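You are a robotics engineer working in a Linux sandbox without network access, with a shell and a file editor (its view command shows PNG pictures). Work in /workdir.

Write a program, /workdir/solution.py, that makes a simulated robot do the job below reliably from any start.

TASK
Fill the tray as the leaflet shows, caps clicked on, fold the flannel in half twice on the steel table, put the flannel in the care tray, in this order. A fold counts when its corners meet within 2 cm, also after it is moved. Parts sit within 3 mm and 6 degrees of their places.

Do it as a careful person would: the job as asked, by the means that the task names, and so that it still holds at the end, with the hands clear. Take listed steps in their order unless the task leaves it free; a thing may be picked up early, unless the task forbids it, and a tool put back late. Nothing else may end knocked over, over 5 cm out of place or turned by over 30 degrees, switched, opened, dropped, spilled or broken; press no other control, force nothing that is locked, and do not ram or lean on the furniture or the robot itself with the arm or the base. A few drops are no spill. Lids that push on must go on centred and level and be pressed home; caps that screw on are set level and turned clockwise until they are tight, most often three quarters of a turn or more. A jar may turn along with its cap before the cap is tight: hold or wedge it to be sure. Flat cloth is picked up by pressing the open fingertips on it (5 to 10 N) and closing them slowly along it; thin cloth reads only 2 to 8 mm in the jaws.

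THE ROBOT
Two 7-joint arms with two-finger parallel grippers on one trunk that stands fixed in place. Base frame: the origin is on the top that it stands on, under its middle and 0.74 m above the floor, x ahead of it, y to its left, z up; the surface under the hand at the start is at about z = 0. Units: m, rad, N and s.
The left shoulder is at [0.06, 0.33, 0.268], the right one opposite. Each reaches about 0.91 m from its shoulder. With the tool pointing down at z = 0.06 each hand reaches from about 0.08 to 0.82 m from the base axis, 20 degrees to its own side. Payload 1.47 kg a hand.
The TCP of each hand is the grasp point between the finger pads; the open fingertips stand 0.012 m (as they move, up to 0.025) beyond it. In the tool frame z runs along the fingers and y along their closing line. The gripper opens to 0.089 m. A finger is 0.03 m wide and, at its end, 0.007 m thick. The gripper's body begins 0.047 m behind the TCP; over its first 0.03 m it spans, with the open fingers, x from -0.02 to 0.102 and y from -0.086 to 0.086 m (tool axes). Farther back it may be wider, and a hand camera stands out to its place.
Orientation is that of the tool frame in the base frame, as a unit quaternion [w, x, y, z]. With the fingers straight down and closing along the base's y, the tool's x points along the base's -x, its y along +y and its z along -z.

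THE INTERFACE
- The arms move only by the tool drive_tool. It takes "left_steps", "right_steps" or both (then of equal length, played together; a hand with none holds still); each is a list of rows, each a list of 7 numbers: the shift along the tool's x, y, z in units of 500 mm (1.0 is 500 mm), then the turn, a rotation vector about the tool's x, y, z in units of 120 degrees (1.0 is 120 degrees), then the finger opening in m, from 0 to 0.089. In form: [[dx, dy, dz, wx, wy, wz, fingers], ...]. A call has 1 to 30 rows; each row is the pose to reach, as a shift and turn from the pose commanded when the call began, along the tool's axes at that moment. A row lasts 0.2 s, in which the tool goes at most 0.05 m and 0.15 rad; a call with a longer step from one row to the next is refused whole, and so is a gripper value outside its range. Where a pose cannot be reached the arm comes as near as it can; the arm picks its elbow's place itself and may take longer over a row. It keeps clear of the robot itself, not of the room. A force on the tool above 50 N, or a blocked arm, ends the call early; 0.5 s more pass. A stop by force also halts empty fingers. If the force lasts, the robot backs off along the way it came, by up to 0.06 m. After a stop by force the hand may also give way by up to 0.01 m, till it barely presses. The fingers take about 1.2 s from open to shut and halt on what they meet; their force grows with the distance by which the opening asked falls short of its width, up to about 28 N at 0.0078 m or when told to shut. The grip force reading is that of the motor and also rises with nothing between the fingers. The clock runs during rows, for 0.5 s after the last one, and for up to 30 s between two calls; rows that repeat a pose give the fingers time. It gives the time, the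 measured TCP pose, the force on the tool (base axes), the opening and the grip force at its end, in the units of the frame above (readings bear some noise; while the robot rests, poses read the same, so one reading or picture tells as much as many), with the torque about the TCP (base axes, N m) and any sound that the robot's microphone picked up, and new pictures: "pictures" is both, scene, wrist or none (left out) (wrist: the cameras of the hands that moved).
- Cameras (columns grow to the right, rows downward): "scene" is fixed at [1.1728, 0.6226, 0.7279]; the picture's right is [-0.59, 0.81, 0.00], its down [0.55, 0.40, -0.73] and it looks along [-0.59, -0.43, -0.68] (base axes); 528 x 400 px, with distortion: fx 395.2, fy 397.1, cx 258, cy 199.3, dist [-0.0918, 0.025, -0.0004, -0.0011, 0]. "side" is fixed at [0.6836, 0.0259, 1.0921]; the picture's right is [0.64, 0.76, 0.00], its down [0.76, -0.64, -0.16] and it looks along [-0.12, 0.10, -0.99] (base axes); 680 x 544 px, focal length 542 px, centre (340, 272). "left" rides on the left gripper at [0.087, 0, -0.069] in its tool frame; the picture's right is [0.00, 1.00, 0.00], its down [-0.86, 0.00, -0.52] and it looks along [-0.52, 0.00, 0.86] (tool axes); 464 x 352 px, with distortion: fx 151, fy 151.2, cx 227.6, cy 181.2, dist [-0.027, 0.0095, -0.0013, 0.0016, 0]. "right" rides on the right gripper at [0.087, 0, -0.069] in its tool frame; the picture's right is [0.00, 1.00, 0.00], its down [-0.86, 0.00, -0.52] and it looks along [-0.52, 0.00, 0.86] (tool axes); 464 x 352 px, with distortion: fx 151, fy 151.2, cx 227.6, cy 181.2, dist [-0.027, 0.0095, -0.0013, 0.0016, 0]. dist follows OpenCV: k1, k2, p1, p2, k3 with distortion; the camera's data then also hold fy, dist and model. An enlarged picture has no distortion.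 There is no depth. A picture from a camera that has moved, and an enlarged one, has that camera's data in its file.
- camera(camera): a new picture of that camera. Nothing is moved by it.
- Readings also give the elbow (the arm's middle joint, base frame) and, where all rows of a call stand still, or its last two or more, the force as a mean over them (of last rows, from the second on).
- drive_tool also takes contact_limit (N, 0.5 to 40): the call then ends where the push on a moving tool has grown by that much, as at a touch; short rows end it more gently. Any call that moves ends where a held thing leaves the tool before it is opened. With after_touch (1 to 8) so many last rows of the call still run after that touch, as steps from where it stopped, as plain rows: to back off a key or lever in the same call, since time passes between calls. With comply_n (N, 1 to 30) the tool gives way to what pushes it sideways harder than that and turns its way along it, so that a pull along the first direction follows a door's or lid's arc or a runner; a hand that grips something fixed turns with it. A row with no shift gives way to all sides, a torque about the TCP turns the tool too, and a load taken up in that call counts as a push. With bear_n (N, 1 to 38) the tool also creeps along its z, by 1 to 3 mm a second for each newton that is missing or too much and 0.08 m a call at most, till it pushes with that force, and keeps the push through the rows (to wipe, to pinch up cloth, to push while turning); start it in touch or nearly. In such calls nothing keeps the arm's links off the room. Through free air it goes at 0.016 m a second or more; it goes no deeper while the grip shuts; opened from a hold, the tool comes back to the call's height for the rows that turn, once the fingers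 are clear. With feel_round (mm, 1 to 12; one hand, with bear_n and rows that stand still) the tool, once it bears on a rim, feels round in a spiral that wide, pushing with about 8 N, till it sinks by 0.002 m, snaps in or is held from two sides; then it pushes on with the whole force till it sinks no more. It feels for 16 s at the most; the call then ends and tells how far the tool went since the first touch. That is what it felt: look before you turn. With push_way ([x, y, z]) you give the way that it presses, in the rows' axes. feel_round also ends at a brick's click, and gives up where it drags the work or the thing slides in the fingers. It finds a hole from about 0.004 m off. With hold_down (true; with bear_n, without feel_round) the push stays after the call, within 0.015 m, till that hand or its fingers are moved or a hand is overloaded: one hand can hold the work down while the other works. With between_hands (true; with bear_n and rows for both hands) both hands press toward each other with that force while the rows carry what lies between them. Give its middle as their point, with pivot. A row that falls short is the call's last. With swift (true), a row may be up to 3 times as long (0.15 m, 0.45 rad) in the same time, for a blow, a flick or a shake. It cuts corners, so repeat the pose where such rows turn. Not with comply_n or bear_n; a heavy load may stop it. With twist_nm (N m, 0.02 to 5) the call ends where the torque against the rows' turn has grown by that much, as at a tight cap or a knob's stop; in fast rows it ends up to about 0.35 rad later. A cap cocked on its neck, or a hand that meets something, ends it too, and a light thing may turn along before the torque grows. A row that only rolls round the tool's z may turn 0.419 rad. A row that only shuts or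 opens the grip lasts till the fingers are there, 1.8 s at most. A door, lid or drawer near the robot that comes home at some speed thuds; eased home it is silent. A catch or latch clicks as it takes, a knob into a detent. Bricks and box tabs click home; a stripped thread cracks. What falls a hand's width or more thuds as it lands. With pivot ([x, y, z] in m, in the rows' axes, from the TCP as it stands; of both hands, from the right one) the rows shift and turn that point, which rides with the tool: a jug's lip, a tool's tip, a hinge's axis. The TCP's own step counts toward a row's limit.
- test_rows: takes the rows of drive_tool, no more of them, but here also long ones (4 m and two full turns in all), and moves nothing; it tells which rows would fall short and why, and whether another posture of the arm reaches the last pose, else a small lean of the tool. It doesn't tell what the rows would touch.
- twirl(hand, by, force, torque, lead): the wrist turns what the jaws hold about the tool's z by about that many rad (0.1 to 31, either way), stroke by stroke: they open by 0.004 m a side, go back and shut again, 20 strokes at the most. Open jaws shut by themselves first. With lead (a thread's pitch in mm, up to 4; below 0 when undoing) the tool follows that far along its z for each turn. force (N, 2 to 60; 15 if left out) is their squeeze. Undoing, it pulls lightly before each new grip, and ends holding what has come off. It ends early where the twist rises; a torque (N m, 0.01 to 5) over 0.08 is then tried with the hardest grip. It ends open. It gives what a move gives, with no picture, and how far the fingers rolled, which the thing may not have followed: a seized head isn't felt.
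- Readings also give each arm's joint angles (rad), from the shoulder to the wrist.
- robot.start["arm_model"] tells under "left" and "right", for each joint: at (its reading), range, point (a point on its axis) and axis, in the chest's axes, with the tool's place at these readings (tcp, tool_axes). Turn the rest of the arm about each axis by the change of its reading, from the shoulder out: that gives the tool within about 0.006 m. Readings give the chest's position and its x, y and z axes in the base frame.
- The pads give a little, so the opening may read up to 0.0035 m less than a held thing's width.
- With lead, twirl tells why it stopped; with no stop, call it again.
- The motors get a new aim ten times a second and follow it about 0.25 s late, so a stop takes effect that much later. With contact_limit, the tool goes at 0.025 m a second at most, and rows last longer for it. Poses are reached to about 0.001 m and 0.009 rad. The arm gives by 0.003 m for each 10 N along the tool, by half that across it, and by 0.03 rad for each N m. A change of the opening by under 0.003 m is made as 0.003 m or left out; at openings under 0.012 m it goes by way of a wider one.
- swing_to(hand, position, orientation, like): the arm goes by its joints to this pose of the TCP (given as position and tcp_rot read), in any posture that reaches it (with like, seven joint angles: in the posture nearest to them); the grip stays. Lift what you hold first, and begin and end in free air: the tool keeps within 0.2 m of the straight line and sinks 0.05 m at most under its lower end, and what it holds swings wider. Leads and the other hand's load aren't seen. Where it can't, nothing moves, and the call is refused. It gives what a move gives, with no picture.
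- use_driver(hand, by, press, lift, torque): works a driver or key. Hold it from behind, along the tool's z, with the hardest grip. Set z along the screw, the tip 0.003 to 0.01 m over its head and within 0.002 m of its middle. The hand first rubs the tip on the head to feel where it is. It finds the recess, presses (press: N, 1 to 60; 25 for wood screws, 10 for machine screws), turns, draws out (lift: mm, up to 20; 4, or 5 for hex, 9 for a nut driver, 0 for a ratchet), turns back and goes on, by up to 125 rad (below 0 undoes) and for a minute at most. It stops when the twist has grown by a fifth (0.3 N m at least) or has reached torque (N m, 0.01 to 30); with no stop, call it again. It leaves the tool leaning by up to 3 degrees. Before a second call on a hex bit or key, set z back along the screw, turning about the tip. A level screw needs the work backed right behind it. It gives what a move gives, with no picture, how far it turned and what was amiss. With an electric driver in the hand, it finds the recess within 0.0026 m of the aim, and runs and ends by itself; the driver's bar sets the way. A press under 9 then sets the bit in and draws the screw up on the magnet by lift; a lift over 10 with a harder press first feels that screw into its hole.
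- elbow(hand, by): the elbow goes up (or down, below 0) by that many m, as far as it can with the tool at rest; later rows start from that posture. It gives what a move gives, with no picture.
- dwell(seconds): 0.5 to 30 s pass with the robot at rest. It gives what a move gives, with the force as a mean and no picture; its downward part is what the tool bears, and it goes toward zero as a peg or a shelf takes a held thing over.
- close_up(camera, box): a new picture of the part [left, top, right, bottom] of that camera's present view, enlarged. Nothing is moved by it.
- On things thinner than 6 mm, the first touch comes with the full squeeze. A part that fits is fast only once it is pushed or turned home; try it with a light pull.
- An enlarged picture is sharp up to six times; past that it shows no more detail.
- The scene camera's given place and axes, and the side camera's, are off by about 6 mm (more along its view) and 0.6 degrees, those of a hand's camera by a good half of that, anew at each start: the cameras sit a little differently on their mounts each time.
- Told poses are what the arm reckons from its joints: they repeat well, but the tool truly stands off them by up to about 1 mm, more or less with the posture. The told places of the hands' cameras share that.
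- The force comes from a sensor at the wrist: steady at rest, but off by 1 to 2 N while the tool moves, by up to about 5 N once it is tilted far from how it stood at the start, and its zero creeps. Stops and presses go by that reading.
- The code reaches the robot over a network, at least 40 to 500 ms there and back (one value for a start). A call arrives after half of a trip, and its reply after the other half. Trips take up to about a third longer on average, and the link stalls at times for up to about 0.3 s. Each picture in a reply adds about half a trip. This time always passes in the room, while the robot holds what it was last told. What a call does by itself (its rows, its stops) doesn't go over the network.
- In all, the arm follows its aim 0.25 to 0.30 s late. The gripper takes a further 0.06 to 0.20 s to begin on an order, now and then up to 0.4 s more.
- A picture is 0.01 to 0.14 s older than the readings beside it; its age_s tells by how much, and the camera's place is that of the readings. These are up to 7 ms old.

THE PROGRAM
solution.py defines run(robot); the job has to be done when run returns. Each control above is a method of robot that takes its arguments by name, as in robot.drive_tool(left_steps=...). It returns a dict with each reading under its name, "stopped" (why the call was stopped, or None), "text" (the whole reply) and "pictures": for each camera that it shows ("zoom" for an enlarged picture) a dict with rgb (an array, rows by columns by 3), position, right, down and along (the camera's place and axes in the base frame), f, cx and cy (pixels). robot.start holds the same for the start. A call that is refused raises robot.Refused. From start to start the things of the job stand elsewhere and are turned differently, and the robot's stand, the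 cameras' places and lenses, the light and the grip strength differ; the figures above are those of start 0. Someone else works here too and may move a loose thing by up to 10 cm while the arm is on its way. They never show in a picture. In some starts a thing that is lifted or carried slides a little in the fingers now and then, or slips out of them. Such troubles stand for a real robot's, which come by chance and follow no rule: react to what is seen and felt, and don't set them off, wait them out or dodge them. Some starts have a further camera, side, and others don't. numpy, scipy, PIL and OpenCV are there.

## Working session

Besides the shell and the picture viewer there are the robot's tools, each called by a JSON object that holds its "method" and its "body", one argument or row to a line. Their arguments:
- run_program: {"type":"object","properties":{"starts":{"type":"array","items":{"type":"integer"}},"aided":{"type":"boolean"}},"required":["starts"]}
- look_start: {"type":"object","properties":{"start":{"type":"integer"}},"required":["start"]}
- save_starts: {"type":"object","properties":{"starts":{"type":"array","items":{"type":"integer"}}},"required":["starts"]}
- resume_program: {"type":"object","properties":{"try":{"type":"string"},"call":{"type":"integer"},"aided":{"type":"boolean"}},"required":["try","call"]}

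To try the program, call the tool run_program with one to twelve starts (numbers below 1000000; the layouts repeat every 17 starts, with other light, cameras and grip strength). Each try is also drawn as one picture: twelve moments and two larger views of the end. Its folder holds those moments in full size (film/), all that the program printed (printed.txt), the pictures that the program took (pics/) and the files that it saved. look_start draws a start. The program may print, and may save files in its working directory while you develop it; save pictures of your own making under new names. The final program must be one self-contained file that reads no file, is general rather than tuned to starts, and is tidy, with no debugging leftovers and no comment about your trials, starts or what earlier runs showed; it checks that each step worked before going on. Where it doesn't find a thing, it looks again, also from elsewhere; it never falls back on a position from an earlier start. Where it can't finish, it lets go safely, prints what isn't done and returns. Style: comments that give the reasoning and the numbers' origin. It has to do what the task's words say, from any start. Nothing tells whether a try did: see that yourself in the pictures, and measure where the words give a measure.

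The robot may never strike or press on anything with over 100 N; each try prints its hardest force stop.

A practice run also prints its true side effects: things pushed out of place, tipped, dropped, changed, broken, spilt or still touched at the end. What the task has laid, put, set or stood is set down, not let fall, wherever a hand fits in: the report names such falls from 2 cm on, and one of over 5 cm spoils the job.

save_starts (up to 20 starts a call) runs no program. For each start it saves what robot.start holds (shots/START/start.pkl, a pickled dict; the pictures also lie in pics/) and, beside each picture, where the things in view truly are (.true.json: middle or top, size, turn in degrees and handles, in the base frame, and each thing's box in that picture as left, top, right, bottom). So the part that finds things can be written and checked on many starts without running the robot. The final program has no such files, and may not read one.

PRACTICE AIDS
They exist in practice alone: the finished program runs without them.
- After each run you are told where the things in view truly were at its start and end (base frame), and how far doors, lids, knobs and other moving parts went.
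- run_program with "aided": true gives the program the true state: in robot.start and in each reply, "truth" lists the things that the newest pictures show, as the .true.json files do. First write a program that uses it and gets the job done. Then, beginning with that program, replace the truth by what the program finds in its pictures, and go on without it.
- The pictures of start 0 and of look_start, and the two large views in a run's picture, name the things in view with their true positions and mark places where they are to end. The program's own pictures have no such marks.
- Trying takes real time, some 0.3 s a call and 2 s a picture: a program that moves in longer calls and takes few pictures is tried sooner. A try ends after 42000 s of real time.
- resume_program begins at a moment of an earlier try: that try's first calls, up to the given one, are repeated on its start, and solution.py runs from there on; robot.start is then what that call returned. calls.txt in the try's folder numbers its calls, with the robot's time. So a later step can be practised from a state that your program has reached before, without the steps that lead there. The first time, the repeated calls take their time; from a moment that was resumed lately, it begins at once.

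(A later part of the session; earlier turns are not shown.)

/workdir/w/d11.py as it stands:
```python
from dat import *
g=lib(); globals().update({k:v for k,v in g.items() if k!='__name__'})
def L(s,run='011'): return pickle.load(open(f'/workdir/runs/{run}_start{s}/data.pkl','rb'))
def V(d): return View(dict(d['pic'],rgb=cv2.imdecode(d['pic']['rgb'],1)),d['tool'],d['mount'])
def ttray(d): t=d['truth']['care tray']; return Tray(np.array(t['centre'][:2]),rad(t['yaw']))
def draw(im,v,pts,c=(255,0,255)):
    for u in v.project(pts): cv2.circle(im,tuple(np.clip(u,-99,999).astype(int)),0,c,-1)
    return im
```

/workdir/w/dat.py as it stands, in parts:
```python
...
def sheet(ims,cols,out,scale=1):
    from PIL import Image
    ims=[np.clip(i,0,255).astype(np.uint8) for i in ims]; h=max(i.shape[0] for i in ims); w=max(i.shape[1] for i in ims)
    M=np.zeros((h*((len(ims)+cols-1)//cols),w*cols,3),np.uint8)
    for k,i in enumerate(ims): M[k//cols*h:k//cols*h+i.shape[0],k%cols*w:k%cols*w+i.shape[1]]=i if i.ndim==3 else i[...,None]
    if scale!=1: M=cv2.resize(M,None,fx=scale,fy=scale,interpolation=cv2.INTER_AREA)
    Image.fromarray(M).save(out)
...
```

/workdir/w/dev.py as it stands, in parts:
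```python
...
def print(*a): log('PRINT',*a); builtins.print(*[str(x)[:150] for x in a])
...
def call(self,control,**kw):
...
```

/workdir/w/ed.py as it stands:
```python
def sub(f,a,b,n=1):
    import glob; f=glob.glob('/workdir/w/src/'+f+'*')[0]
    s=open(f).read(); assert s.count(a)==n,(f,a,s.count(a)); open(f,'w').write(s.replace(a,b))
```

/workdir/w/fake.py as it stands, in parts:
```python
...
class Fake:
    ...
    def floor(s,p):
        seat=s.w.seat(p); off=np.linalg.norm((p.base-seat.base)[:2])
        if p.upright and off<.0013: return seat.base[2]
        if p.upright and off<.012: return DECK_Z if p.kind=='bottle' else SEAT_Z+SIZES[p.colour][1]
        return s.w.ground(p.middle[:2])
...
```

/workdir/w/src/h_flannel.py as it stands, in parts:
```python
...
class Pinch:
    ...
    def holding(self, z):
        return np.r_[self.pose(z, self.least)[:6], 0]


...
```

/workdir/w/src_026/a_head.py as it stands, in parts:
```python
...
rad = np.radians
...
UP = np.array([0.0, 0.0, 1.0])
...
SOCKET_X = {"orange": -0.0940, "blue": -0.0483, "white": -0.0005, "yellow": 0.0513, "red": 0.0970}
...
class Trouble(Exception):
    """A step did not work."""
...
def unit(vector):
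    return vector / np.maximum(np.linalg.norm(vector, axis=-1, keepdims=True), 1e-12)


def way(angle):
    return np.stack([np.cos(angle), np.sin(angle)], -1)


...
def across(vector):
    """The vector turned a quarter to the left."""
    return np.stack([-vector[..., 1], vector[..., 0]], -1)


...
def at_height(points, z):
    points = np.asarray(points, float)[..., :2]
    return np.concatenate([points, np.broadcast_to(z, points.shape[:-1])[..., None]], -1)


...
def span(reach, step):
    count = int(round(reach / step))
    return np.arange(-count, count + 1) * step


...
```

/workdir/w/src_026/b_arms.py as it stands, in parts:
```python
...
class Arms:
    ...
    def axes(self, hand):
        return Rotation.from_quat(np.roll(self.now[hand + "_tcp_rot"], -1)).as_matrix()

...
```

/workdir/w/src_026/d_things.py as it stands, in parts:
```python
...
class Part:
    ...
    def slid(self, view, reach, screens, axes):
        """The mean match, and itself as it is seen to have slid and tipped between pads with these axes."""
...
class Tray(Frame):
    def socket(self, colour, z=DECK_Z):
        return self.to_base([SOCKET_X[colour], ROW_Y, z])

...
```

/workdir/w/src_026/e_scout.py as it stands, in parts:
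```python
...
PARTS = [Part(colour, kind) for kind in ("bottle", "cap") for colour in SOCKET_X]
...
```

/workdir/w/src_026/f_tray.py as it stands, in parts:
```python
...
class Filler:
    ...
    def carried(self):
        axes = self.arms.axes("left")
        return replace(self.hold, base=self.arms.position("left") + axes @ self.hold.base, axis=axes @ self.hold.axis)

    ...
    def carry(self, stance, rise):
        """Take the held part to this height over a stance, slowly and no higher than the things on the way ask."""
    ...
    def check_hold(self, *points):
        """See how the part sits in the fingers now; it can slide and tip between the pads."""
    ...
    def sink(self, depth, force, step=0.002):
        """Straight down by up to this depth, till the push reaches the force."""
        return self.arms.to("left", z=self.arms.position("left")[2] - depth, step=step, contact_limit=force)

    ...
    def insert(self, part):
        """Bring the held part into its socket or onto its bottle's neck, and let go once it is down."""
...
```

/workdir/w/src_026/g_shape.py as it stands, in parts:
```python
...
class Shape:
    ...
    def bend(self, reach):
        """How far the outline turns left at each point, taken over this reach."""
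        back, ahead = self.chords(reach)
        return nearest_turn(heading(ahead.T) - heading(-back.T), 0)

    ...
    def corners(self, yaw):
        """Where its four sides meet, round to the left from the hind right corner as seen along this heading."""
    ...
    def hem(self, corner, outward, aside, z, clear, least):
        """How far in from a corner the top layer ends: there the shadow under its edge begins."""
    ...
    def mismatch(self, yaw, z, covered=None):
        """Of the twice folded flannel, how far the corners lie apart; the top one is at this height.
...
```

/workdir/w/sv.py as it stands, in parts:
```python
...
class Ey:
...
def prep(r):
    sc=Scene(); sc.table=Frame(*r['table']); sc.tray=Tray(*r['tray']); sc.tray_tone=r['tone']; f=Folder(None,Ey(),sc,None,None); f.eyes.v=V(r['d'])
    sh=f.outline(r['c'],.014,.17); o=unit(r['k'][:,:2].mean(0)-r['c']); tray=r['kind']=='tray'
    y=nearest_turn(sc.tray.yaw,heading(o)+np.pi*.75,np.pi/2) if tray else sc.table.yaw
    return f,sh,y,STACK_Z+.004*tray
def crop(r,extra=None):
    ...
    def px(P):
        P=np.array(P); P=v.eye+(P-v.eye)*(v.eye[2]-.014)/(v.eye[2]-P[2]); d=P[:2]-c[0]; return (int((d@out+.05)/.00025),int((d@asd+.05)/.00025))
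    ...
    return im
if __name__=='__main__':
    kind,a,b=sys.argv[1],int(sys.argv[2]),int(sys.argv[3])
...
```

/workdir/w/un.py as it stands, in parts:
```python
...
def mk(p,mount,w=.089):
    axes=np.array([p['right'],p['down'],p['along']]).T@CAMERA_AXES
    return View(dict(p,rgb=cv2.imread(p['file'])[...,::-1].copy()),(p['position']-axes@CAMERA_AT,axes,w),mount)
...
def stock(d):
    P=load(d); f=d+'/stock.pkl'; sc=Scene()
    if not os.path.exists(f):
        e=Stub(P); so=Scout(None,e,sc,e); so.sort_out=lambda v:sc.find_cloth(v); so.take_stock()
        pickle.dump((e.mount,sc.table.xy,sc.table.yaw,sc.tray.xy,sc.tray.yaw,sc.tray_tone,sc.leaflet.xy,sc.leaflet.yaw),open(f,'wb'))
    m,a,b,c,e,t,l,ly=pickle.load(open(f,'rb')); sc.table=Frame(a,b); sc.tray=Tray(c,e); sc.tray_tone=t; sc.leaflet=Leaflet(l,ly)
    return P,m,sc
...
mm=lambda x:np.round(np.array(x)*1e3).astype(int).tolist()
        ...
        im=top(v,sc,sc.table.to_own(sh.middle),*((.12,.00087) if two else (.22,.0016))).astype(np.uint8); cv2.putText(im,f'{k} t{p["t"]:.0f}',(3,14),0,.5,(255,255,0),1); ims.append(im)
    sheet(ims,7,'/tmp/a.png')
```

```bash
cd /workdir/w; cat src/d_things.py; cat ../runs/026_start895/printed.txt | cut -c1-200
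```

```text
# ---------------------------------------------------------------- the things on the table


@dataclass(frozen=True, eq=False)
class Part:
    """A bottle or a cap.  base is the middle of the end that is meant to be down."""
    colour: str
    kind: str
    base: np.ndarray = field(default_factory=lambda: np.zeros(3))
    axis: np.ndarray = field(default_factory=lambda: UP)

    def __str__(self):
        return f"{self.colour} {self.kind}"

    @property
    def radius(self):
        return SIZES[self.colour][0 if self.kind == "bottle" else 4]

    @property
    def height(self):
        return SIZES[self.colour][1 if self.kind == "bottle" else 5]

    @property
    def top(self):
        return self.base + self.height * self.axis

    @property
    def middle(self):
        return self.base + self.height / 2 * self.axis

    @property
    def upright(self):
        return self.axis[2] > np.cos(rad(20))

    @property
    def steady(self):
        """Only what is squat stays upside down."""
        return self.axis[2] > -0.7 or self.rims[-1, 0] > self.height / 4

    @cached_property
    def rims(self):
        """Radius and height of each circle that shows as an edge, from the base up."""
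        r, high, (neck, shoulder) = self.radius, self.height, SIZES[self.colour][2:4]
        if self.kind == "cap":
            return np.array([(neck + 0.0006, 0), (r, 0.0014), (r - 0.0002, high - 0.0002)])
        band = [] if self.colour == "white" else [(r, shoulder - 0.0266), (r, shoulder - 0.0066)]
        return np.array([(r, 0.001), *band, (r, shoulder - 0.0008), (neck, shoulder - 0.0003),
                         (neck, high - 0.0014), (neck - 0.0012, high - 0.0002)])

    def own(self, points):
        """How far the points lie out from its axis, and up along it."""
        along = (points - self.base) @ self.axis
        return np.linalg.norm(points - self.base - along[..., None] * self.axis, axis=-1), along

    def holds(self, points):
        out, along = self.own(points)
        return out < np.interp(along + 0.0002, self.rims[:, 1], self.rims[:, 0], 0, 0) - 0.0003

    def distance(self, points):
        out, along = self.own(points)
        return np.maximum(out - self.radius, np.abs(along - self.height / 2) - self.height / 2)

    def overlaps(self, other):
        core = np.linspace(self.base, self.top, 7)[1:-1]
        return other.distance(core).min() < 0.004

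    def sight(self, view, screens=()):
        """Its rims and side lines that show in a view, past itself and the screens."""
        lines = [circle(self.base + z * self.axis, r, self.axis) for r, z in self.rims]
        toward = np.cross(self.axis, np.cross(view.eye - self.base, self.axis))
        for (r, low), (upper, high) in zip(self.rims, self.rims[1:]):
            grazing = r / max(np.linalg.norm(toward), 1e-6)
            if abs(r - upper) < 0.0005 and grazing < 1:
                for side in (-1, 1):
                    spoke = grazing * unit(toward) + side * np.sqrt(1 - grazing ** 2) * np.cross(self.axis, unit(toward))
                    lines.append(line(*(self.base + r * spoke + z * self.axis for z in (low, high))))
        return sight(view, joined(lines), [self, *screens])

    def moved(self, shift, turn=np.zeros(3)):
        axis = Rotation.from_rotvec(turn).apply(self.axis)
        return replace(self, base=self.middle + shift - self.height / 2 * axis, axis=axis)

    def flipped(self):
        return replace(self, base=self.top, axis=-self.axis)

    def fitted(self, views, reach, screens=(), shifts=FLAT, turns=(), finest=0.0):
        """The match of every outline point, and itself as laid on the edges in these views."""
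        shift, turn, match = fit([self.sight(view, screens) for view in views], reach, shifts, turns,
                                 self.middle, max(self.height / 2, 0.02), finest)
        return match, self.moved(shift, turn)

    def slid(self, view, reach, screens, axes):
        """The mean match, and itself as it is seen to have slid and tipped between pads with these axes."""
        options = []
        for tilt in span(rad(24), rad(4)):
            _, guess = self.moved(0, tilt * axes[:, 1]).fitted([view], reach, screens, axes.T[::2])
            match, guess = guess.fitted([view], 0.001, screens, axes.T)
            # One view tells tilt and depth poorly, so a big change has to match clearly better.
            trust = 1 - 0.3 * abs(tilt) - np.linalg.norm(guess.middle - self.middle) / 0.1
            options.append((trust * match.mean(), match.mean(), guess))
        return best(options)[1:]

    def tint(self, views, screens=()):
        """How much of what should show in its colour does."""
        r, (neck, shoulder) = self.radius, SIZES[self.colour][2:4]
        bands = ([(r, 0.008), (r, 0.02), ((r + neck) / 2, shoulder)] if self.kind == "bottle"
                 else [(r, self.height / 2), (0.6 * r, self.height)])
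        skin = joined([circle(self.base + z * self.axis, radius, self.axis) for radius, z in bands])
        shown = [sight(view, skin, [self, *screens])[1][0] for view in views]
        values = [view.sample(view.colours[self.colour], points) for view, points in zip(views, shown) if len(points)]
        return np.concatenate(values).mean() if values else 0.0


@dataclass
class Frame:
    """A place on the table with a heading."""
    xy: np.ndarray
    yaw: float

    def to_base(self, points):
        points = np.array(points, float)
        points[..., :2] = self.xy + points[..., :1] * way(self.yaw) + points[..., 1:2] * across(way(self.yaw))
        return points

    def to_own(self, points):
        points = np.array(points, float)
        points[..., :2] = (points[..., :2] - self.xy) @ np.array([way(self.yaw), across(way(self.yaw))]).T
        return points

    def fitted(self, sights, reach, lever, finest=0.0):
        """The mean match, and itself as shifted and turned till the outlines lie on the edges."""
        shift, turn, match = fit(sights, reach, FLAT, [UP], at_height(self.xy, 0), lever, finest)
        return match.mean(), replace(self, xy=self.xy + shift[:2], yaw=self.yaw + turn[2])


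class Tray(Frame):
    def socket(self, colour, z=DECK_Z):
        return self.to_base([SOCKET_X[colour], ROW_Y, z])

    def ring(self, colour):
        return joined([circle(self.socket(colour), SIZES[colour][0] + edge) for edge in RING_EDGES])

    def outline(self):
        rims = [polygon(self.to_base(at_height(corners, DECK_Z)), 0.008)
                for corners in (SQUARE * TRAY_HALF, SQUARE * BAY_HALF + [0, BAY_Y])]
        return joined(rims + [tuple(array[::3] for array in self.ring(colour)) for colour in SOCKET_X])

    def distance(self, points):
        """The gap to its walls, or four times the gap to what is level, which may come closer."""
        own = self.to_own(points)
        outside = np.maximum(np.max(np.abs(own[..., :2]) - TRAY_HALF, -1), 4 * (own[..., 2] - DECK_Z))
        in_bay = np.minimum(np.min(BAY_HALF - np.abs(own[..., :2] - [0, BAY_Y]), -1), 4 * (own[..., 2] - FLOOR_Z))
        return np.maximum(outside, in_bay)

    def holds(self, points):
        return self.distance(points) < -0.0003


class Leaflet(Frame):
    """An A3 board that leans back on a prop; its frame is at the middle of its foot."""
    HALF, LENGTH = 0.21, 0.297
    SLOPE = unit(np.array([0, 0.134, 0.265]))

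    def face(self, x, up):
        return self.to_base(np.multiply.outer(x, [1, 0, 0]) + np.multiply.outer(up, self.SLOPE))

    def outline(self, step):
        return polygon(self.face(SQUARE[:, 0] * self.HALF, (SQUARE[:, 1] > 0) * self.LENGTH), step)

    def distance(self, points):
        own = self.to_own(points)
        nearest = self.face(np.clip(own[..., 0], -self.HALF, self.HALF), np.clip(own @ self.SLOPE, 0, self.LENGTH))
        return np.linalg.norm(points - nearest, axis=-1)


def hand_points(opening):
    """Points on the underside of the gripper and its camera, in the tool frame."""
    tip, inner = tip_length(opening), opening / 2
    # A finger is 0.007 thick at its end and thickens in two steps toward its knuckle.
    finger = np.concatenate([grid(span(0.016, 0.008), np.linspace(inner, inner + thick, 3), [z])
                             for z, thick in ((tip, 0.008), (tip - 0.012, 0.016), (tip - 0.04, 0.03))])
    return np.concatenate([finger, finger * [1, -1, 1],
                           grid(span(0.02, 0.02), span(0.086, 0.0143), [-0.047]),
                           grid(np.linspace(0.06, 0.105, 4), span(0.025, 0.0125), [-0.047]),
                           grid(np.linspace(-0.045, 0.06, 6), span(0.075, 0.025), [-0.077, -0.15]),
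                           grid(span(0.045, 0.045), span(0.045, 0.045), [-0.11, -0.19, -0.23, -0.27])])


def reachable(hand, position, axes, bend=0.35):
    """Whether the arm has this pose with its elbow well bent, and its wrist by this much at least."""
    # The wrist bends 0.247 behind the TCP and 0.076 aside; the links to it are 0.298 and 0.351 long.
    wrist = position - 0.247 * axes[:, 2] - SHOULDER[hand]
    wrist -= 0.076 * unit(wrist - (wrist @ axes[:, 2]) * axes[:, 2])
    length = np.linalg.norm(wrist)
    if not 0.135 < length < 0.625:
        return False
    # The forearm's axis lies 0.22 rad steeper than its link.
    slope = np.arcsin(wrist[2] / length) - np.arccos((length ** 2 + 0.351 ** 2 - 0.298 ** 2) / (0.702 * length)) - 0.22
    forearm = np.append(np.cos(slope) * unit(wrist[:2]), np.sin(slope))
    return forearm @ axes[:, 2] < np.cos(bend)

Setback with the blue cap: it is not in its place
Setback with the blue cap: it is not as it was seen
Setback with the blue cap: it is not to be seen
Setback with the blue cap: it is not to be seen
Setback with the blue cap: it is not to be seen
Stopped: the blue cap could not be placed.  Not done: placing the blue cap, folding and stowing the flannel.
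```

```bash
cd /workdir/w; cat src/c_view.py | sed -n 1,209p; cat ed.py fk.sh
```

```text
# ---------------------------------------------------------------- pictures


class View:
    """A hand camera's picture with its geometry.

    tool is the TCP, the tool's axes and the opening when it was taken; mount is the
    shift and the turn (tool axes) by which the camera truly sits off its told place.
    """

    def __init__(self, picture, tool, mount):
        self.picture, self.tool = picture, tool
        self.rgb = np.asarray(picture["rgb"], np.float32)
        self.size = np.array(self.rgb.shape[1::-1])
        self.focal = np.array([picture["f"], picture.get("fy", picture["f"])])
        self.centre = np.array([picture["cx"], picture["cy"]])
        self.gradients = {}
        self.set_mount(mount)

    def set_mount(self, mount):
        axes = self.tool[1]
        turn = Rotation.from_rotvec(axes @ mount[3:]).as_matrix()
        self.eye = self.picture["position"] + axes @ mount[:3]
        self.frame = turn @ np.array([self.picture[name] for name in ("right", "down", "along")]).T

    def project(self, points):
        seen = (points - self.eye) @ self.frame
        flat = seen[..., :2] / np.maximum(seen[..., 2:], 1e-3)
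        if self.picture.get("dist") is not None:
            k1, k2, p1, p2, _ = self.picture["dist"]
            square = np.sum(flat ** 2, -1, keepdims=True)
            flat = flat * (1 + k1 * square + k2 * square ** 2 + 2 * (flat @ [p2, p1])[..., None]) + square * [p2, p1]
        return flat * self.focal + self.centre

    def pixel(self, point):
        """The size of one pixel at this point."""
        return max((point - self.eye) @ self.frame[:, 2], 0.03) / self.focal[0]

    def sample(self, image, points):
        """The image's values where these points show, and zero outside it."""
        where = self.project(points).astype(np.float32)
        rows = where.reshape(-1, where.shape[-2], 2)
        parts = [cv2.remap(image, rows[i:i + 30000], None, cv2.INTER_LINEAR) for i in range(0, len(rows), 30000)]
        return np.concatenate(parts).reshape(where.shape[:-1] + image.shape[2:])

    def shows(self, points):
        """Which points are in the picture and not behind the gripper."""
        where = self.project(points)
        position, axes, opening = self.tool
        eye, rays = (self.eye - position) @ axes, (points - self.eye) @ axes
        # The gripper's body cuts off the view 65 degrees from the fingers' way.
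        free = np.all((where > 2) & (where < self.size - 3), -1) & (rays[..., 2] > -0.47 * rays[..., 0])
        for side in (-0.016, 0.0, 0.016):
            share = (side - eye[0]) / np.minimum(rays[..., 0], -1e-6)
            out = np.abs(eye[1] + share * rays[..., 1]) - opening / 2
            back = tip_length(opening) + 0.002 - eye[2] - share * rays[..., 2]
            free &= (share > 1) | (back < 0) | (out < -0.0015) | (out > 0.012 + 0.7 * back)
        return free

    @cached_property
    def hsv(self):
        return cv2.split(cv2.cvtColor(cv2.GaussianBlur(self.rgb, (0, 0), 0.7) / 255, cv2.COLOR_RGB2HSV))

    @cached_property
    def colours(self):
        """For each colour, how well each pixel fits it, from 0 to 1."""
        hue, saturation, value = self.hsv
        lit = np.clip((value - 0.05) / 0.05, 0, 1)
        maps = {}
        for name, (middle, half, least) in HUES.items():
            off = np.abs((hue - middle + 180) % 360 - 180)
            maps[name] = np.clip((half - off) / 4 + 0.5, 0, 1) * np.clip((saturation / least - 1) * 3 + 0.5, 0, 1) * lit
        # Warm light tints white, and the steel is a darker white.
        maps["white"] = np.clip((0.4 - saturation) / 0.1, 0, 1) * value
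        return maps

    @cached_property
    def tones(self):
        """Two mixes of the colours' logarithms: how teal a pixel is, and how much greener than blue."""
        red, green, blue = cv2.split(np.log(cv2.GaussianBlur(self.rgb, (0, 0), 0.7) + 8))
        # This one is the same all over the steel, in warm light and in cool shade.
        teal = green - 0.65 * red - 0.35 * blue
        return teal - np.median(np.append(teal[np.abs(teal) < 0.12], 0)), green - blue

    def cloth(self, tray_tone):
        """How well each pixel fits the flannel, from 0 to 1."""
        # The flannel is 0.45 teal and its sheen 0.12.  The tray is 0.22 teal, but 0.21 greener than the flannel.
        teal, greener = self.tones[0], self.tones[1] - tray_tone
        return np.clip(teal / 0.2, 0, 1) * (greener < np.interp(teal, [0.27, 0.4], [-0.11, 0])) * (greener > -0.5)

    def edges(self, blur):
        """The colour gradient's outer product (xx, xy, yy); roots even out light and shade."""
        if blur not in self.gradients:
            soft = cv2.GaussianBlur(np.sqrt(self.rgb / 255), (0, 0), blur)
            dx, dy = (cv2.Sobel(soft, cv2.CV_32F, *order, scale=blur / 3.2) for order in ((1, 0), (0, 1)))
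            self.gradients[blur] = np.dstack([(a * b).sum(2) for a, b in ((dx, dx), (dx, dy), (dy, dy))])
        return self.gradients[blur]

    def match(self, outline, moves=0.0, leeway=0.0):
        """How well each point of an outline (points, tangents), so moved, lies on an edge: 0 to 1."""
        points, tangents = outline
        x, y = unit(self.project(points + 1e-3 * tangents) - self.project(points)).astype(np.float32).T
        # The outlines themselves are true to about 0.5 mm.
        edges = self.edges(max(1, round(0.7 * max(leeway, 0.0005) / self.pixel(points.mean(0)))))
        xx, xy, yy = np.moveaxis(self.sample(edges, points + moves), -1, 0)
        along = np.maximum(x * x * xx + 2 * x * y * xy + y * y * yy, 0)
        over = np.sqrt(np.maximum(xx + yy - along, 0))
        # An edge of 0.15 counts half, so one bright edge cannot outweigh many faint ones.
        return np.maximum(over - np.sqrt(along), 0) / (over + 0.15)


def circle(centre, radius, axis=UP):
    """Points 2 mm apart on a circle, and its tangents there."""
    first = unit(np.cross(axis, [0.6, 0.8, 0] if abs(axis[2]) > 0.5 else UP))
    angles = np.linspace(0, 2 * np.pi, int(np.pi * radius / 0.001) + 1)[1:]
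    spokes = way(angles) @ np.array([first, np.cross(axis, first)])
    return centre + radius * spokes, np.cross(axis, spokes)


def line(start, end, step=0.002):
    """Points along a line, and its direction at each."""
    points = np.linspace(start, end, int(np.linalg.norm(end - start) / step) + 2)[1:-1]
    return points, unit(end - start) + 0 * points


def polygon(corners, step):
    return joined([line(a, b, step) for a, b in zip(corners, np.roll(corners, -1, 0))])


def joined(outlines):
    return tuple(np.concatenate(arrays) for arrays in zip(*outlines))


def hidden(points, eye, screens):
    """Which points have one of the screens (things that can tell what they hold) before them."""
    rays = points[:, None] + unit(eye - points)[:, None] * np.geomspace(0.001, 0.12, 30)[:, None]
    return np.any([np.zeros(len(points), bool), *(screen.holds(rays).any(1) for screen in screens)], 0)


def sight(view, outline, screens=()):
    """A view with the part of an outline that it shows."""
    seen = view.shows(outline[0])
    seen[seen] = ~hidden(outline[0][seen], view.eye, screens)
    return view, (outline[0][seen], outline[1][seen])


def fit(sights, reach, shifts=FLAT, turns=(), pivot=0.0, lever=1.0, finest=0.0):
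    """Lay outlines on the edges in their views, from coarse to fine.

    They move together along the shifts and round the turns (axes through the pivot), by
    about reach; a turn counts as the way it makes at the lever.  Gives the shift, the
    turn as a rotation vector, and the match of every point.
    """
    sights = [(view, outline) for view, outline in sights if len(outline[0])]
    if not sights:
        return np.zeros(3), np.zeros(3), np.zeros(1)
    fields = [np.array([shift + 0 * points for shift in shifts]
                       + [np.cross(axis, points - pivot) / lever for axis in turns]) for _, (points, _) in sights]
    pixel = min(view.pixel(points.mean(0)) for view, (points, _) in sights)
    best = np.zeros(len(shifts) + len(turns))
    step = max(reach / {2: 12, 3: 6}.get(len(best), 2), min(pixel, reach / 2), finest)
    while True:
        trials = best + grid(*[span(reach, step)] * len(best))
        matches = np.hstack([view.match(outline, np.tensordot(trials, field, 1), step)
                             for (view, outline), field in zip(sights, fields)])
        index = matches.sum(1).argmax()
        best = trials[index]
        if step <= max(0.3 * pixel, finest):
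            turn = best[len(shifts):] @ np.reshape(turns, (-1, 3)) / lever
            return best[:len(shifts)] @ np.array(shifts), turn, matches[index]
        reach, step = step, step / 2


class Eyes:
    """The left hand's camera."""

    def __init__(self, arms):
        self.arms = arms
        self.mount = np.zeros(6)

    def view(self, picture):
        arms = self.arms
        return View(picture, (arms.position("left"), arms.axes("left"), arms.width("left")), self.mount)

    def whole(self):
        return self.view(self.arms.call("camera", camera="left")["pictures"]["left"])

    def enlarged(self, box):
        box = np.round(box).astype(int).tolist()
        return self.view(self.arms.call("close_up", camera="left", box=box)["pictures"]["zoom"])

    def expected(self):
        """The geometry of a picture taken now, without taking one."""
        position, axes = self.arms.position("left"), self.arms.axes("left")
        right, down, along = CAMERA_AXES @ axes.T
        return self.view(dict(self.arms.robot.start["pictures"]["left"], position=position + axes @ CAMERA_AT,
                              right=right, down=down, along=along))

    def close(self, points, margin):
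        """An enlarged picture that holds these points, with a margin round them."""
        view, points = self.expected(), np.atleast_2d(points)
        where = view.project(np.concatenate([points + margin * side for side in np.r_[view.frame.T, -view.frame.T]]))
        low, high = np.clip(where.min(0), 0, view.size), np.clip(where.max(0), 0, view.size)
        # More than six times shows no more detail.
        half = np.clip(np.max((high - low) / view.size), 1 / 6, 1) * view.size / 2
        middle = np.clip((low + high) / 2, half, view.size - half)
        return self.enlarged(np.r_[middle - half, middle + half])

def sub(f,a,b,n=1):
    import glob; f=glob.glob('/workdir/w/src/'+f+'*')[0]
    s=open(f).read(); assert s.count(a)==n,(f,a,s.count(a)); open(f,'w').write(s.replace(a,b))
# usage: fk.sh PDROP layout...
p=$1; shift; printf "%s\n" "$@" | xargs -P2 -I{} sh -c "OMP_NUM_THREADS=1 timeout 500 python3 /workdir/w/fake.py {} {} $p > /tmp/fk_{}.txt 2>&1"; for k in "$@"; do uniq /tmp/fk_$k.txt | tail -${N:-12} | cut -c1-170; done
```

```bash
cd /workdir/w; cat > /tmp/u5.py <<'E'
import sys; sys.path.insert(0,'/workdir/w')
from un import *
d='/workdir/runs/026_start895'; P,m,sc=stock(d)
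for i,p in enumerate(P):
    v=mk(p,m); print(i,p['call'],round(p['t']),p['kind'],mm(v.tool[0]),round(np.degrees(np.arccos(-v.tool[1][2,2]))),end=' | ')
E
python3 /tmp/u5.py | cut -c1-6000; head -5 ../runs/026_start895/calls.txt
```

```text
0 6 15 left [375, -44, 358] 18 | 1 7 15 zoom [375, -44, 358] 18 | 2 8 15 zoom [375, -44, 358] 18 | 3 10 18 left [533, 205, 357] 18 | 4 11 18 zoom [533, 205, 357] 18 | 5 12 18 zoom [533, 204, 357] 18 | 6 14 21 left [519, 497, 358] 18 | 7 15 21 zoom [519, 497, 358] 18 | 8 16 21 zoom [519, 497, 358] 18 | 9 18 30 zoom [615, 238, 241] 1 | 10 20 35 zoom [613, 239, 241] 1 | 11 22 39 zoom [614, 239, 241] 1 | 12 24 42 zoom [613, 239, 146] 1 | 13 26 47 zoom [614, 239, 146] 1 | 14 28 51 zoom [614, 239, 146] 0 | 15 30 58 zoom [655, 481, 125] 1 | 16 32 62 zoom [652, 479, 57] 1 | 17 35 68 zoom [543, 174, 113] 1 | 
1 1.2 s drive_tool
2 5.8 s drive_tool
3 6.6 s drive_tool
4 11.6 s drive_tool
5 14.6 s drive_tool/tmp/u5.py:5: RuntimeWarning: invalid value encountered in arccos
  v=mk(p,m); print(i,p['call'],round(p['t']),p['kind'],mm(v.tool[0]),round(np.degrees(np.arccos(-v.tool[1][2,2]))),end=' | ')
Traceback (most recent call last):
  File "/tmp/u5.py", line 5, in <module>
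    v=mk(p,m); print(i,p['call'],round(p['t']),p['kind'],mm(v.tool[0]),round(np.degrees(np.arccos(-v.tool[1][2,2]))),end=' | ')
                                                                       ~~~~~^^^^^^^^^^^^^^^^^^^^^^^^^^^^^^^^^^^^^^^^
ValueError: cannot convert float NaN to integer
```

```bash
cd /workdir/w; cat > /tmp/u5.py <<'E'
import sys; sys.path.insert(0,'/workdir/w')
from un import *
d='/workdir/runs/026_start895'; P,m,sc=stock(d); ims=[]
for i,p in enumerate(P):
    v=mk(p,m); pit=round(np.degrees(np.arccos(np.clip(-v.tool[1][2,2],-1,1))))
    if 170<p['t']<330 : print(i,p['call'],round(p['t']),p['kind'],mm(v.tool[0]),pit,end=' | ')
    if pit>=29 and pit<32 and len(ims)<12:
        im=v.rgb.astype(np.uint8).copy(); cv2.putText(im,f"{i} c{p['call']} t{p['t']:.0f} z{v.tool[0][2]*1e3:.0f}",(3,16),0,.6,(255,255,0),2); ims.append(cv2.resize(im,(464,352)))
sheet(ims,4,'/tmp/a.png')
E
python3 /tmp/u5.py | cut -c1-6000
```

```text
35 102 172 zoom [791, 361, 81] 20 | 36 104 175 zoom [791, 360, 32] 20 | 37 107 182 zoom [540, 172, 148] 20 | 38 114 191 zoom [542, 171, 155] 20 | 39 121 204 zoom [846, 430, 84] 30 | 40 123 208 zoom [847, 429, 34] 30 | 41 128 218 zoom [582, 210, 139] 30 | 42 130 222 zoom [582, 213, 141] 42 | 43 136 232 zoom [581, 213, 141] 42 | 44 144 248 zoom [582, 211, 140] 42 | 45 152 260 zoom [586, 220, 156] 42 | 46 162 278 left [374, -45, 357] 18 | 47 163 278 zoom [374, -45, 357] 18 | 48 164 278 zoom [374, -45, 357] 18 | 49 166 281 left [532, 205, 358] 18 | 50 167 281 zoom [532, 205, 358] 18 | 51 168 281 zoom [532, 205, 358] 18 | 52 170 284 left [518, 497, 357] 18 | 53 171 284 zoom [518, 497, 357] 18 | 54 172 284 zoom [518, 497, 357] 18 | 55 174 292 zoom [725, 182, 81] 1 | 56 176 295 zoom [722, 182, 29] 1 | 57 179 301 zoom [613, 243, 112] 0 | 58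 186 309 zoom [611, 242, 156] 0 | 59 193 321 zoom [584, 98, 65] 1 | 60 195 325 zoom [587, 99, 29] 0 | 
```

View /tmp/a.png

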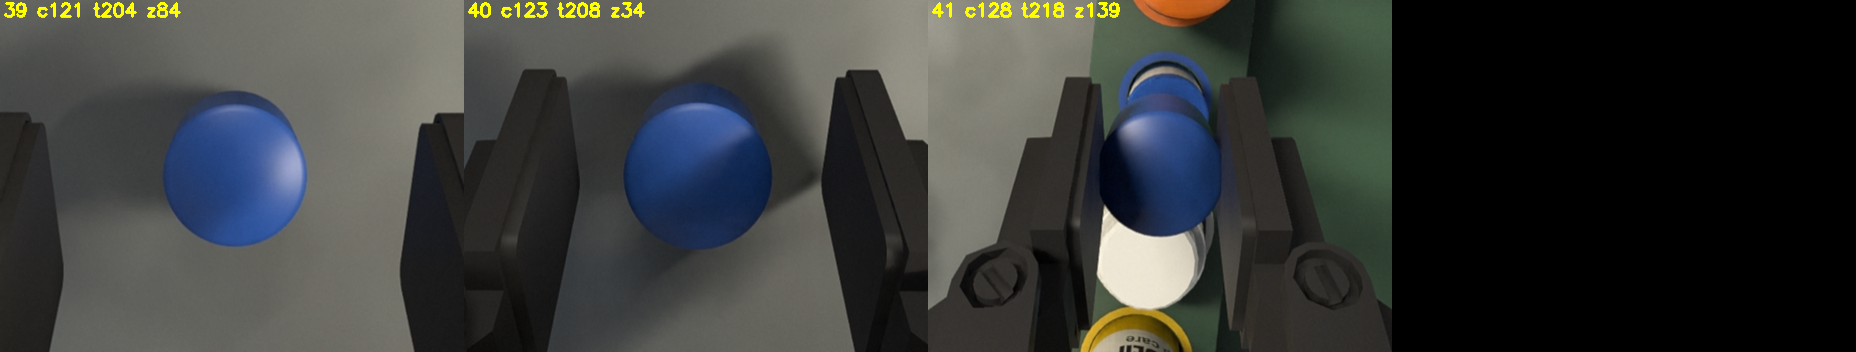

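```bash
cd /workdir/w; cp -r src src_027; grep -n "def span" -A4 src/a_head.py; cat > /tmp/e1.py <<'E'
import sys; sys.path.insert(0,'/workdir/w')
from ed import sub
sub('f_tray','''        setbacks = dict.fromkeys(sorted(PARTS, key=lambda part: outward * SOCKET_X[part.colour]), 0)
        upset = False
        while setbacks:
            part = min(setbacks, key=lambda part: (part.kind, setbacks[part]))
''','''        setbacks = dict.fromkeys(sorted(PARTS, key=lambda part: outward * SOCKET_X[part.colour]), 0)
        upset = False
        while len(scene.placed) < len(PARTS):
            part = min(setbacks, key=lambda part: (part in scene.placed, part.kind, setbacks[part]))
''')
sub('f_tray','''                del setbacks[part]
''','''                # Should it be missed later on, that is its first setback.
                setbacks[part] = 1
''')
sub('f_tray','''    def check_hold(self, *points):
        """See how the part sits in the fingers now; it can slide and tip between the pads."""''','''    def check_hold(self, *points, tilt=rad(24)):
        """See how the part sits in the fingers now; it can slide between the pads, and tip by up to this tilt."""''')
sub('f_tray','part.slid(view, 0.006, [self.scene.tray], axes)','part.slid(view, 0.006, tilt, [self.scene.tray], axes)')
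sub('f_tray','part.slid(view, 0.016, [self.scene.tray], axes)','part.slid(view, 0.016, tilt, [self.scene.tray], axes)')
sub('d_things','def slid(self, view, reach, screens, axes):','def slid(self, view, reach, most, screens, axes):')
sub('d_things','for tilt in span(rad(24), rad(4)):','for tilt in span(most, rad(4)):')
sub('f_tray','''        for attempt in range(5):
            seat = scene.seat(part)
''','''        sure = False
        for attempt in range(5):
            seat, hold = scene.seat(part), self.hold
''')
sub('f_tray','''            view = self.check_hold(scene.tray.socket(part.colour))
            held = self.carried()
''','''            view = self.check_hold(scene.tray.socket(part.colour), tilt=0.0 if sure else rad(24))
            held, sure = self.carried(), False
''')
sub('f_tray','''            if held.axis[2] < np.cos(rad(2.5)):
                continue
''','''            if held.axis[2] < np.cos(rad(2.5)):
                # Before its own colour an edge may be mistaken, so the tilt is taken anew over the bay's bare floor.
                self.hold, sure = hold, True
                over_bay = stance.position + at_height(0.07 * across(way(scene.tray.yaw)), 0)
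                self.carry(replace(stance, position=over_bay), depth + 0.02)
                self.check_hold()
                continue
''')
sub('f_tray','''                self.sink(max(self.carried().base[2] - goal[2], 0) + 0.002, force)
                if self.holding() and''','''                met = self.sink(max(self.carried().base[2] - goal[2], 0) + 0.002, force)["stopped"]
                if part.kind == "cap" and not (met or self.sink(0.006, force)["stopped"]):
                    scene.placed = [other for other in scene.placed if other.colour != part.colour]
                    raise Trouble("its bottle is not under it")
                if self.holding() and''')
E
python3 /tmp/e1.py; grep -n "BAY_Y\b.*=\|ROW_Y.*=" src/a_head.py; grep -n "contact_limit\|stopped" fake.py | head -20; grep -n "slid(" *.py | head
```

```text
111:def span(reach, step):
112-    count = int(round(reach / step))
113-    return np.arange(-count, count + 1) * step
114-
115-
42:ROW_Y = -0.109
43:BAY_Y = 0.0275
64:                    if not s.held and kw.get('contact_limit')==8:
70:                    for f in np.linspace(0,1,int(np.linalg.norm(p-pp)/.0005)+2)[1:] if 'contact_limit' in kw else [1]:
72:                        if t and 'contact_limit' in kw and (p-pp)[2]<-1e-5:
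74:                            if 'cap' in t and kw['contact_limit']>25 and t not in s.snapped: heard='snap'; s.snapped.add(t)
77:                        elif t and (p-pp)[2]<=1e-5 and kw.get('contact_limit')!=8 and np.linalg.norm(p-pp)>1e-4: print('   BUMP',t,round(s.now['t']))
94:        s.now['t']+=.2*n+.7; s.now['stopped']=stop; return dict(s.now,heard=heard,text='')
95:    def swing_to(s,hand,position,orientation,like): s.now[hand+'_joint angles']=like; s.now['t']+=2; s.now['stopped']=None; return dict(s.now)
```

```bash
cd /workdir/w; cat > /tmp/e2.py <<'E'
import sys; sys.path.insert(0,'/workdir/w')
from ed import sub
sub('f_tray','''            # A firmer push takes it over the mouth's edge.  Feeling round drags the tray, and comes last.
            for force, feel in ((4, False), (10, False), (6, True))[:2 if attempt < 2 else 3]:
                if feel:
                    arms.call("drive_tool", left_steps=[[0, 0, 0, 0, 0, 0, arms.opening["left"]]] * 5, bear_n=8,
                              feel_round=3, push_way=(-UP @ arms.axes("left")).tolist())
                met = self.sink(max(self.carried().base[2] - goal[2], 0) + 0.002, force)["stopped"]
                if part.kind == "cap" and not (met or self.sink(0.006, force)["stopped"]):
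                    scene.placed = [other for other in scene.placed if other.colour != part.colour]
                    raise Trouble("its bottle is not under it")
''','''            # A firmer push takes it over the mouth's edge.  Feeling round drags the tray, and comes last.
            for push, force in enumerate((4, 10, 6)[:2 if attempt < 2 else 3]):
                if push == 2:
                    arms.call("drive_tool", left_steps=[[0, 0, 0, 0, 0, 0, arms.opening["left"]]] * 5, bear_n=8,
                              feel_round=3, push_way=(-UP @ arms.axes("left")).tolist())
                met = self.sink(max(self.carried().base[2] - goal[2], 0) + 0.002, force)["stopped"]
                if part.kind == "cap" and push == 0 and not (met or self.sink(0.006, force)["stopped"]) and self.holding():
                    # A cap that was cocked on the neck can have drawn the bottle out.
                    scene.placed = [other for other in scene.placed if other.colour != part.colour]
                    raise Trouble("its bottle is not under it")
''')
E
python3 /tmp/e2.py; cat > sv2.py <<'E'
from sv import *
def tips(sh,y,z,reach=.006,least=25):
    c=sh.corners(y); out=unit(c[0]+c[3]-c[1]-c[2]); asd=across(out)
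    short=sh.hem(c[0],out,asd,z,.017,.022); narrow=sh.hem(c[0],asd,out,z,short+.006,.014)
    b=sh.bend(reach); pk=(b==maximum_filter(b,5,mode='wrap'))&(b>rad(least))&(np.linalg.norm(sh.points-c[0],axis=1)<.04)
    return c[0]-short*out-narrow*asd,sh.points[pk]
def est(sh,y,z,**k):
    t,p=tips(sh,y,z,**k); P=np.r_[[t],p]; return cdist(P,P).max()
def extra(im,px,sh,y,z):
    t,p=tips(sh,y,z); cv2.drawMarker(im,px([*t,z]),(255,0,255),0,9)
    for q in p: cv2.drawMarker(im,px([*q,.014]),(0,0,255),1,9)
    cv2.putText(im,f"new {est(sh,y,z)*1e3:.0f}",(3,32),0,.5,(255,255,0),1)
if __name__=='__main__':
    for kind in('tray','f2'):
        o=[]
        for r in sorted([r for r in R if r['kind']==kind],key=lambda r:-r['spread']):
            f,sh,y,z=prep(r); o.append(f"{r['spread']*1e3:.0f}:{sh.mismatch(y,z)*1e3:.0f}/{est(sh,y,z)*1e3:.0f}")
        print(kind,*o)
    Q=sorted([r for r in R if r['kind']=='f2'],key=lambda r:-r['spread'])[:24]
    sheet([crop(r,extra) for r in Q],6,'/tmp/a.png')
E
python3 sv2.py
```

```text
tray 35:13/28 31:25/30 28:19/13 28:26/23 24:13/6 23:19/28 23:14/27 23:20/15 23:74/71 23:23/17 22:13/14 22:13/20 21:28/24 21:13/23 21:15/10 21:21/15 20:22/19 20:12/13 20:14/5 20:19/15 20:76/74 20:21/20 20:24/18 20:21/16 19:17/10 19:13/27 19:16/17 19:13/22 18:15/6 18:15/14 18:14/21 18:18/15 17:12/4 17:13/3 17:13/11 17:16/17 17:15/5 17:14/10 17:12/3 17:17/17 17:13/20 16:14/16 16:14/8 16:14/19 16:12/16 16:20/17 16:14/5 16:12/12 15:14/14 15:76/74 15:17/15 15:17/12 15:15/6 15:13/4 14:82/79 14:79/77 14:18/12 14:19/15 13:20/14 13:18/10 13:16/8 13:12/11 13:14/15 13:17/15 12:14/6 12:18/13 12:15/14 11:18/13 11:16/11 11:13/2 10:15/10 10:14/3 10:17/9 9:15/5 9:15/7
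f2 53:60/56 34:13/27 33:19/36 29:13/27 29:14/28 28:20/19 26:18/27 25:12/6 24:12/23 23:19/15 22:21/15 21:14/19 20:16/17 20:13/4 19:13/3 18:13/4 17:20/15 17:13/2 17:13/2 17:13/19 17:21/19 17:12/4 17:14/2 16:14/6 16:18/12 16:13/2 15:12/3 15:13/19 15:18/16 15:12/3 15:17/14 15:15/12 14:17/14 14:16/8 14:16/8 14:14/12 14:14/15 14:14/11 14:14/11 14:14/10 13:18/15 13:17/10 13:13/15 13:18/11 13:14/13 13:13/7 13:13/10 12:15/7 12:13/3 12:13/1 12:14/16 12:14/12 12:16/11 11:17/9 11:13/0 11:13/12 11:19/12 10:16/9 10:13/3 9:15/8 9:14/12 8:13/2 8:14/10 8:14/5 8:14/3 8:13/5 7:13/2 7:13/4 7:13/2 6:14/2 6:12/3 5:12/3
```

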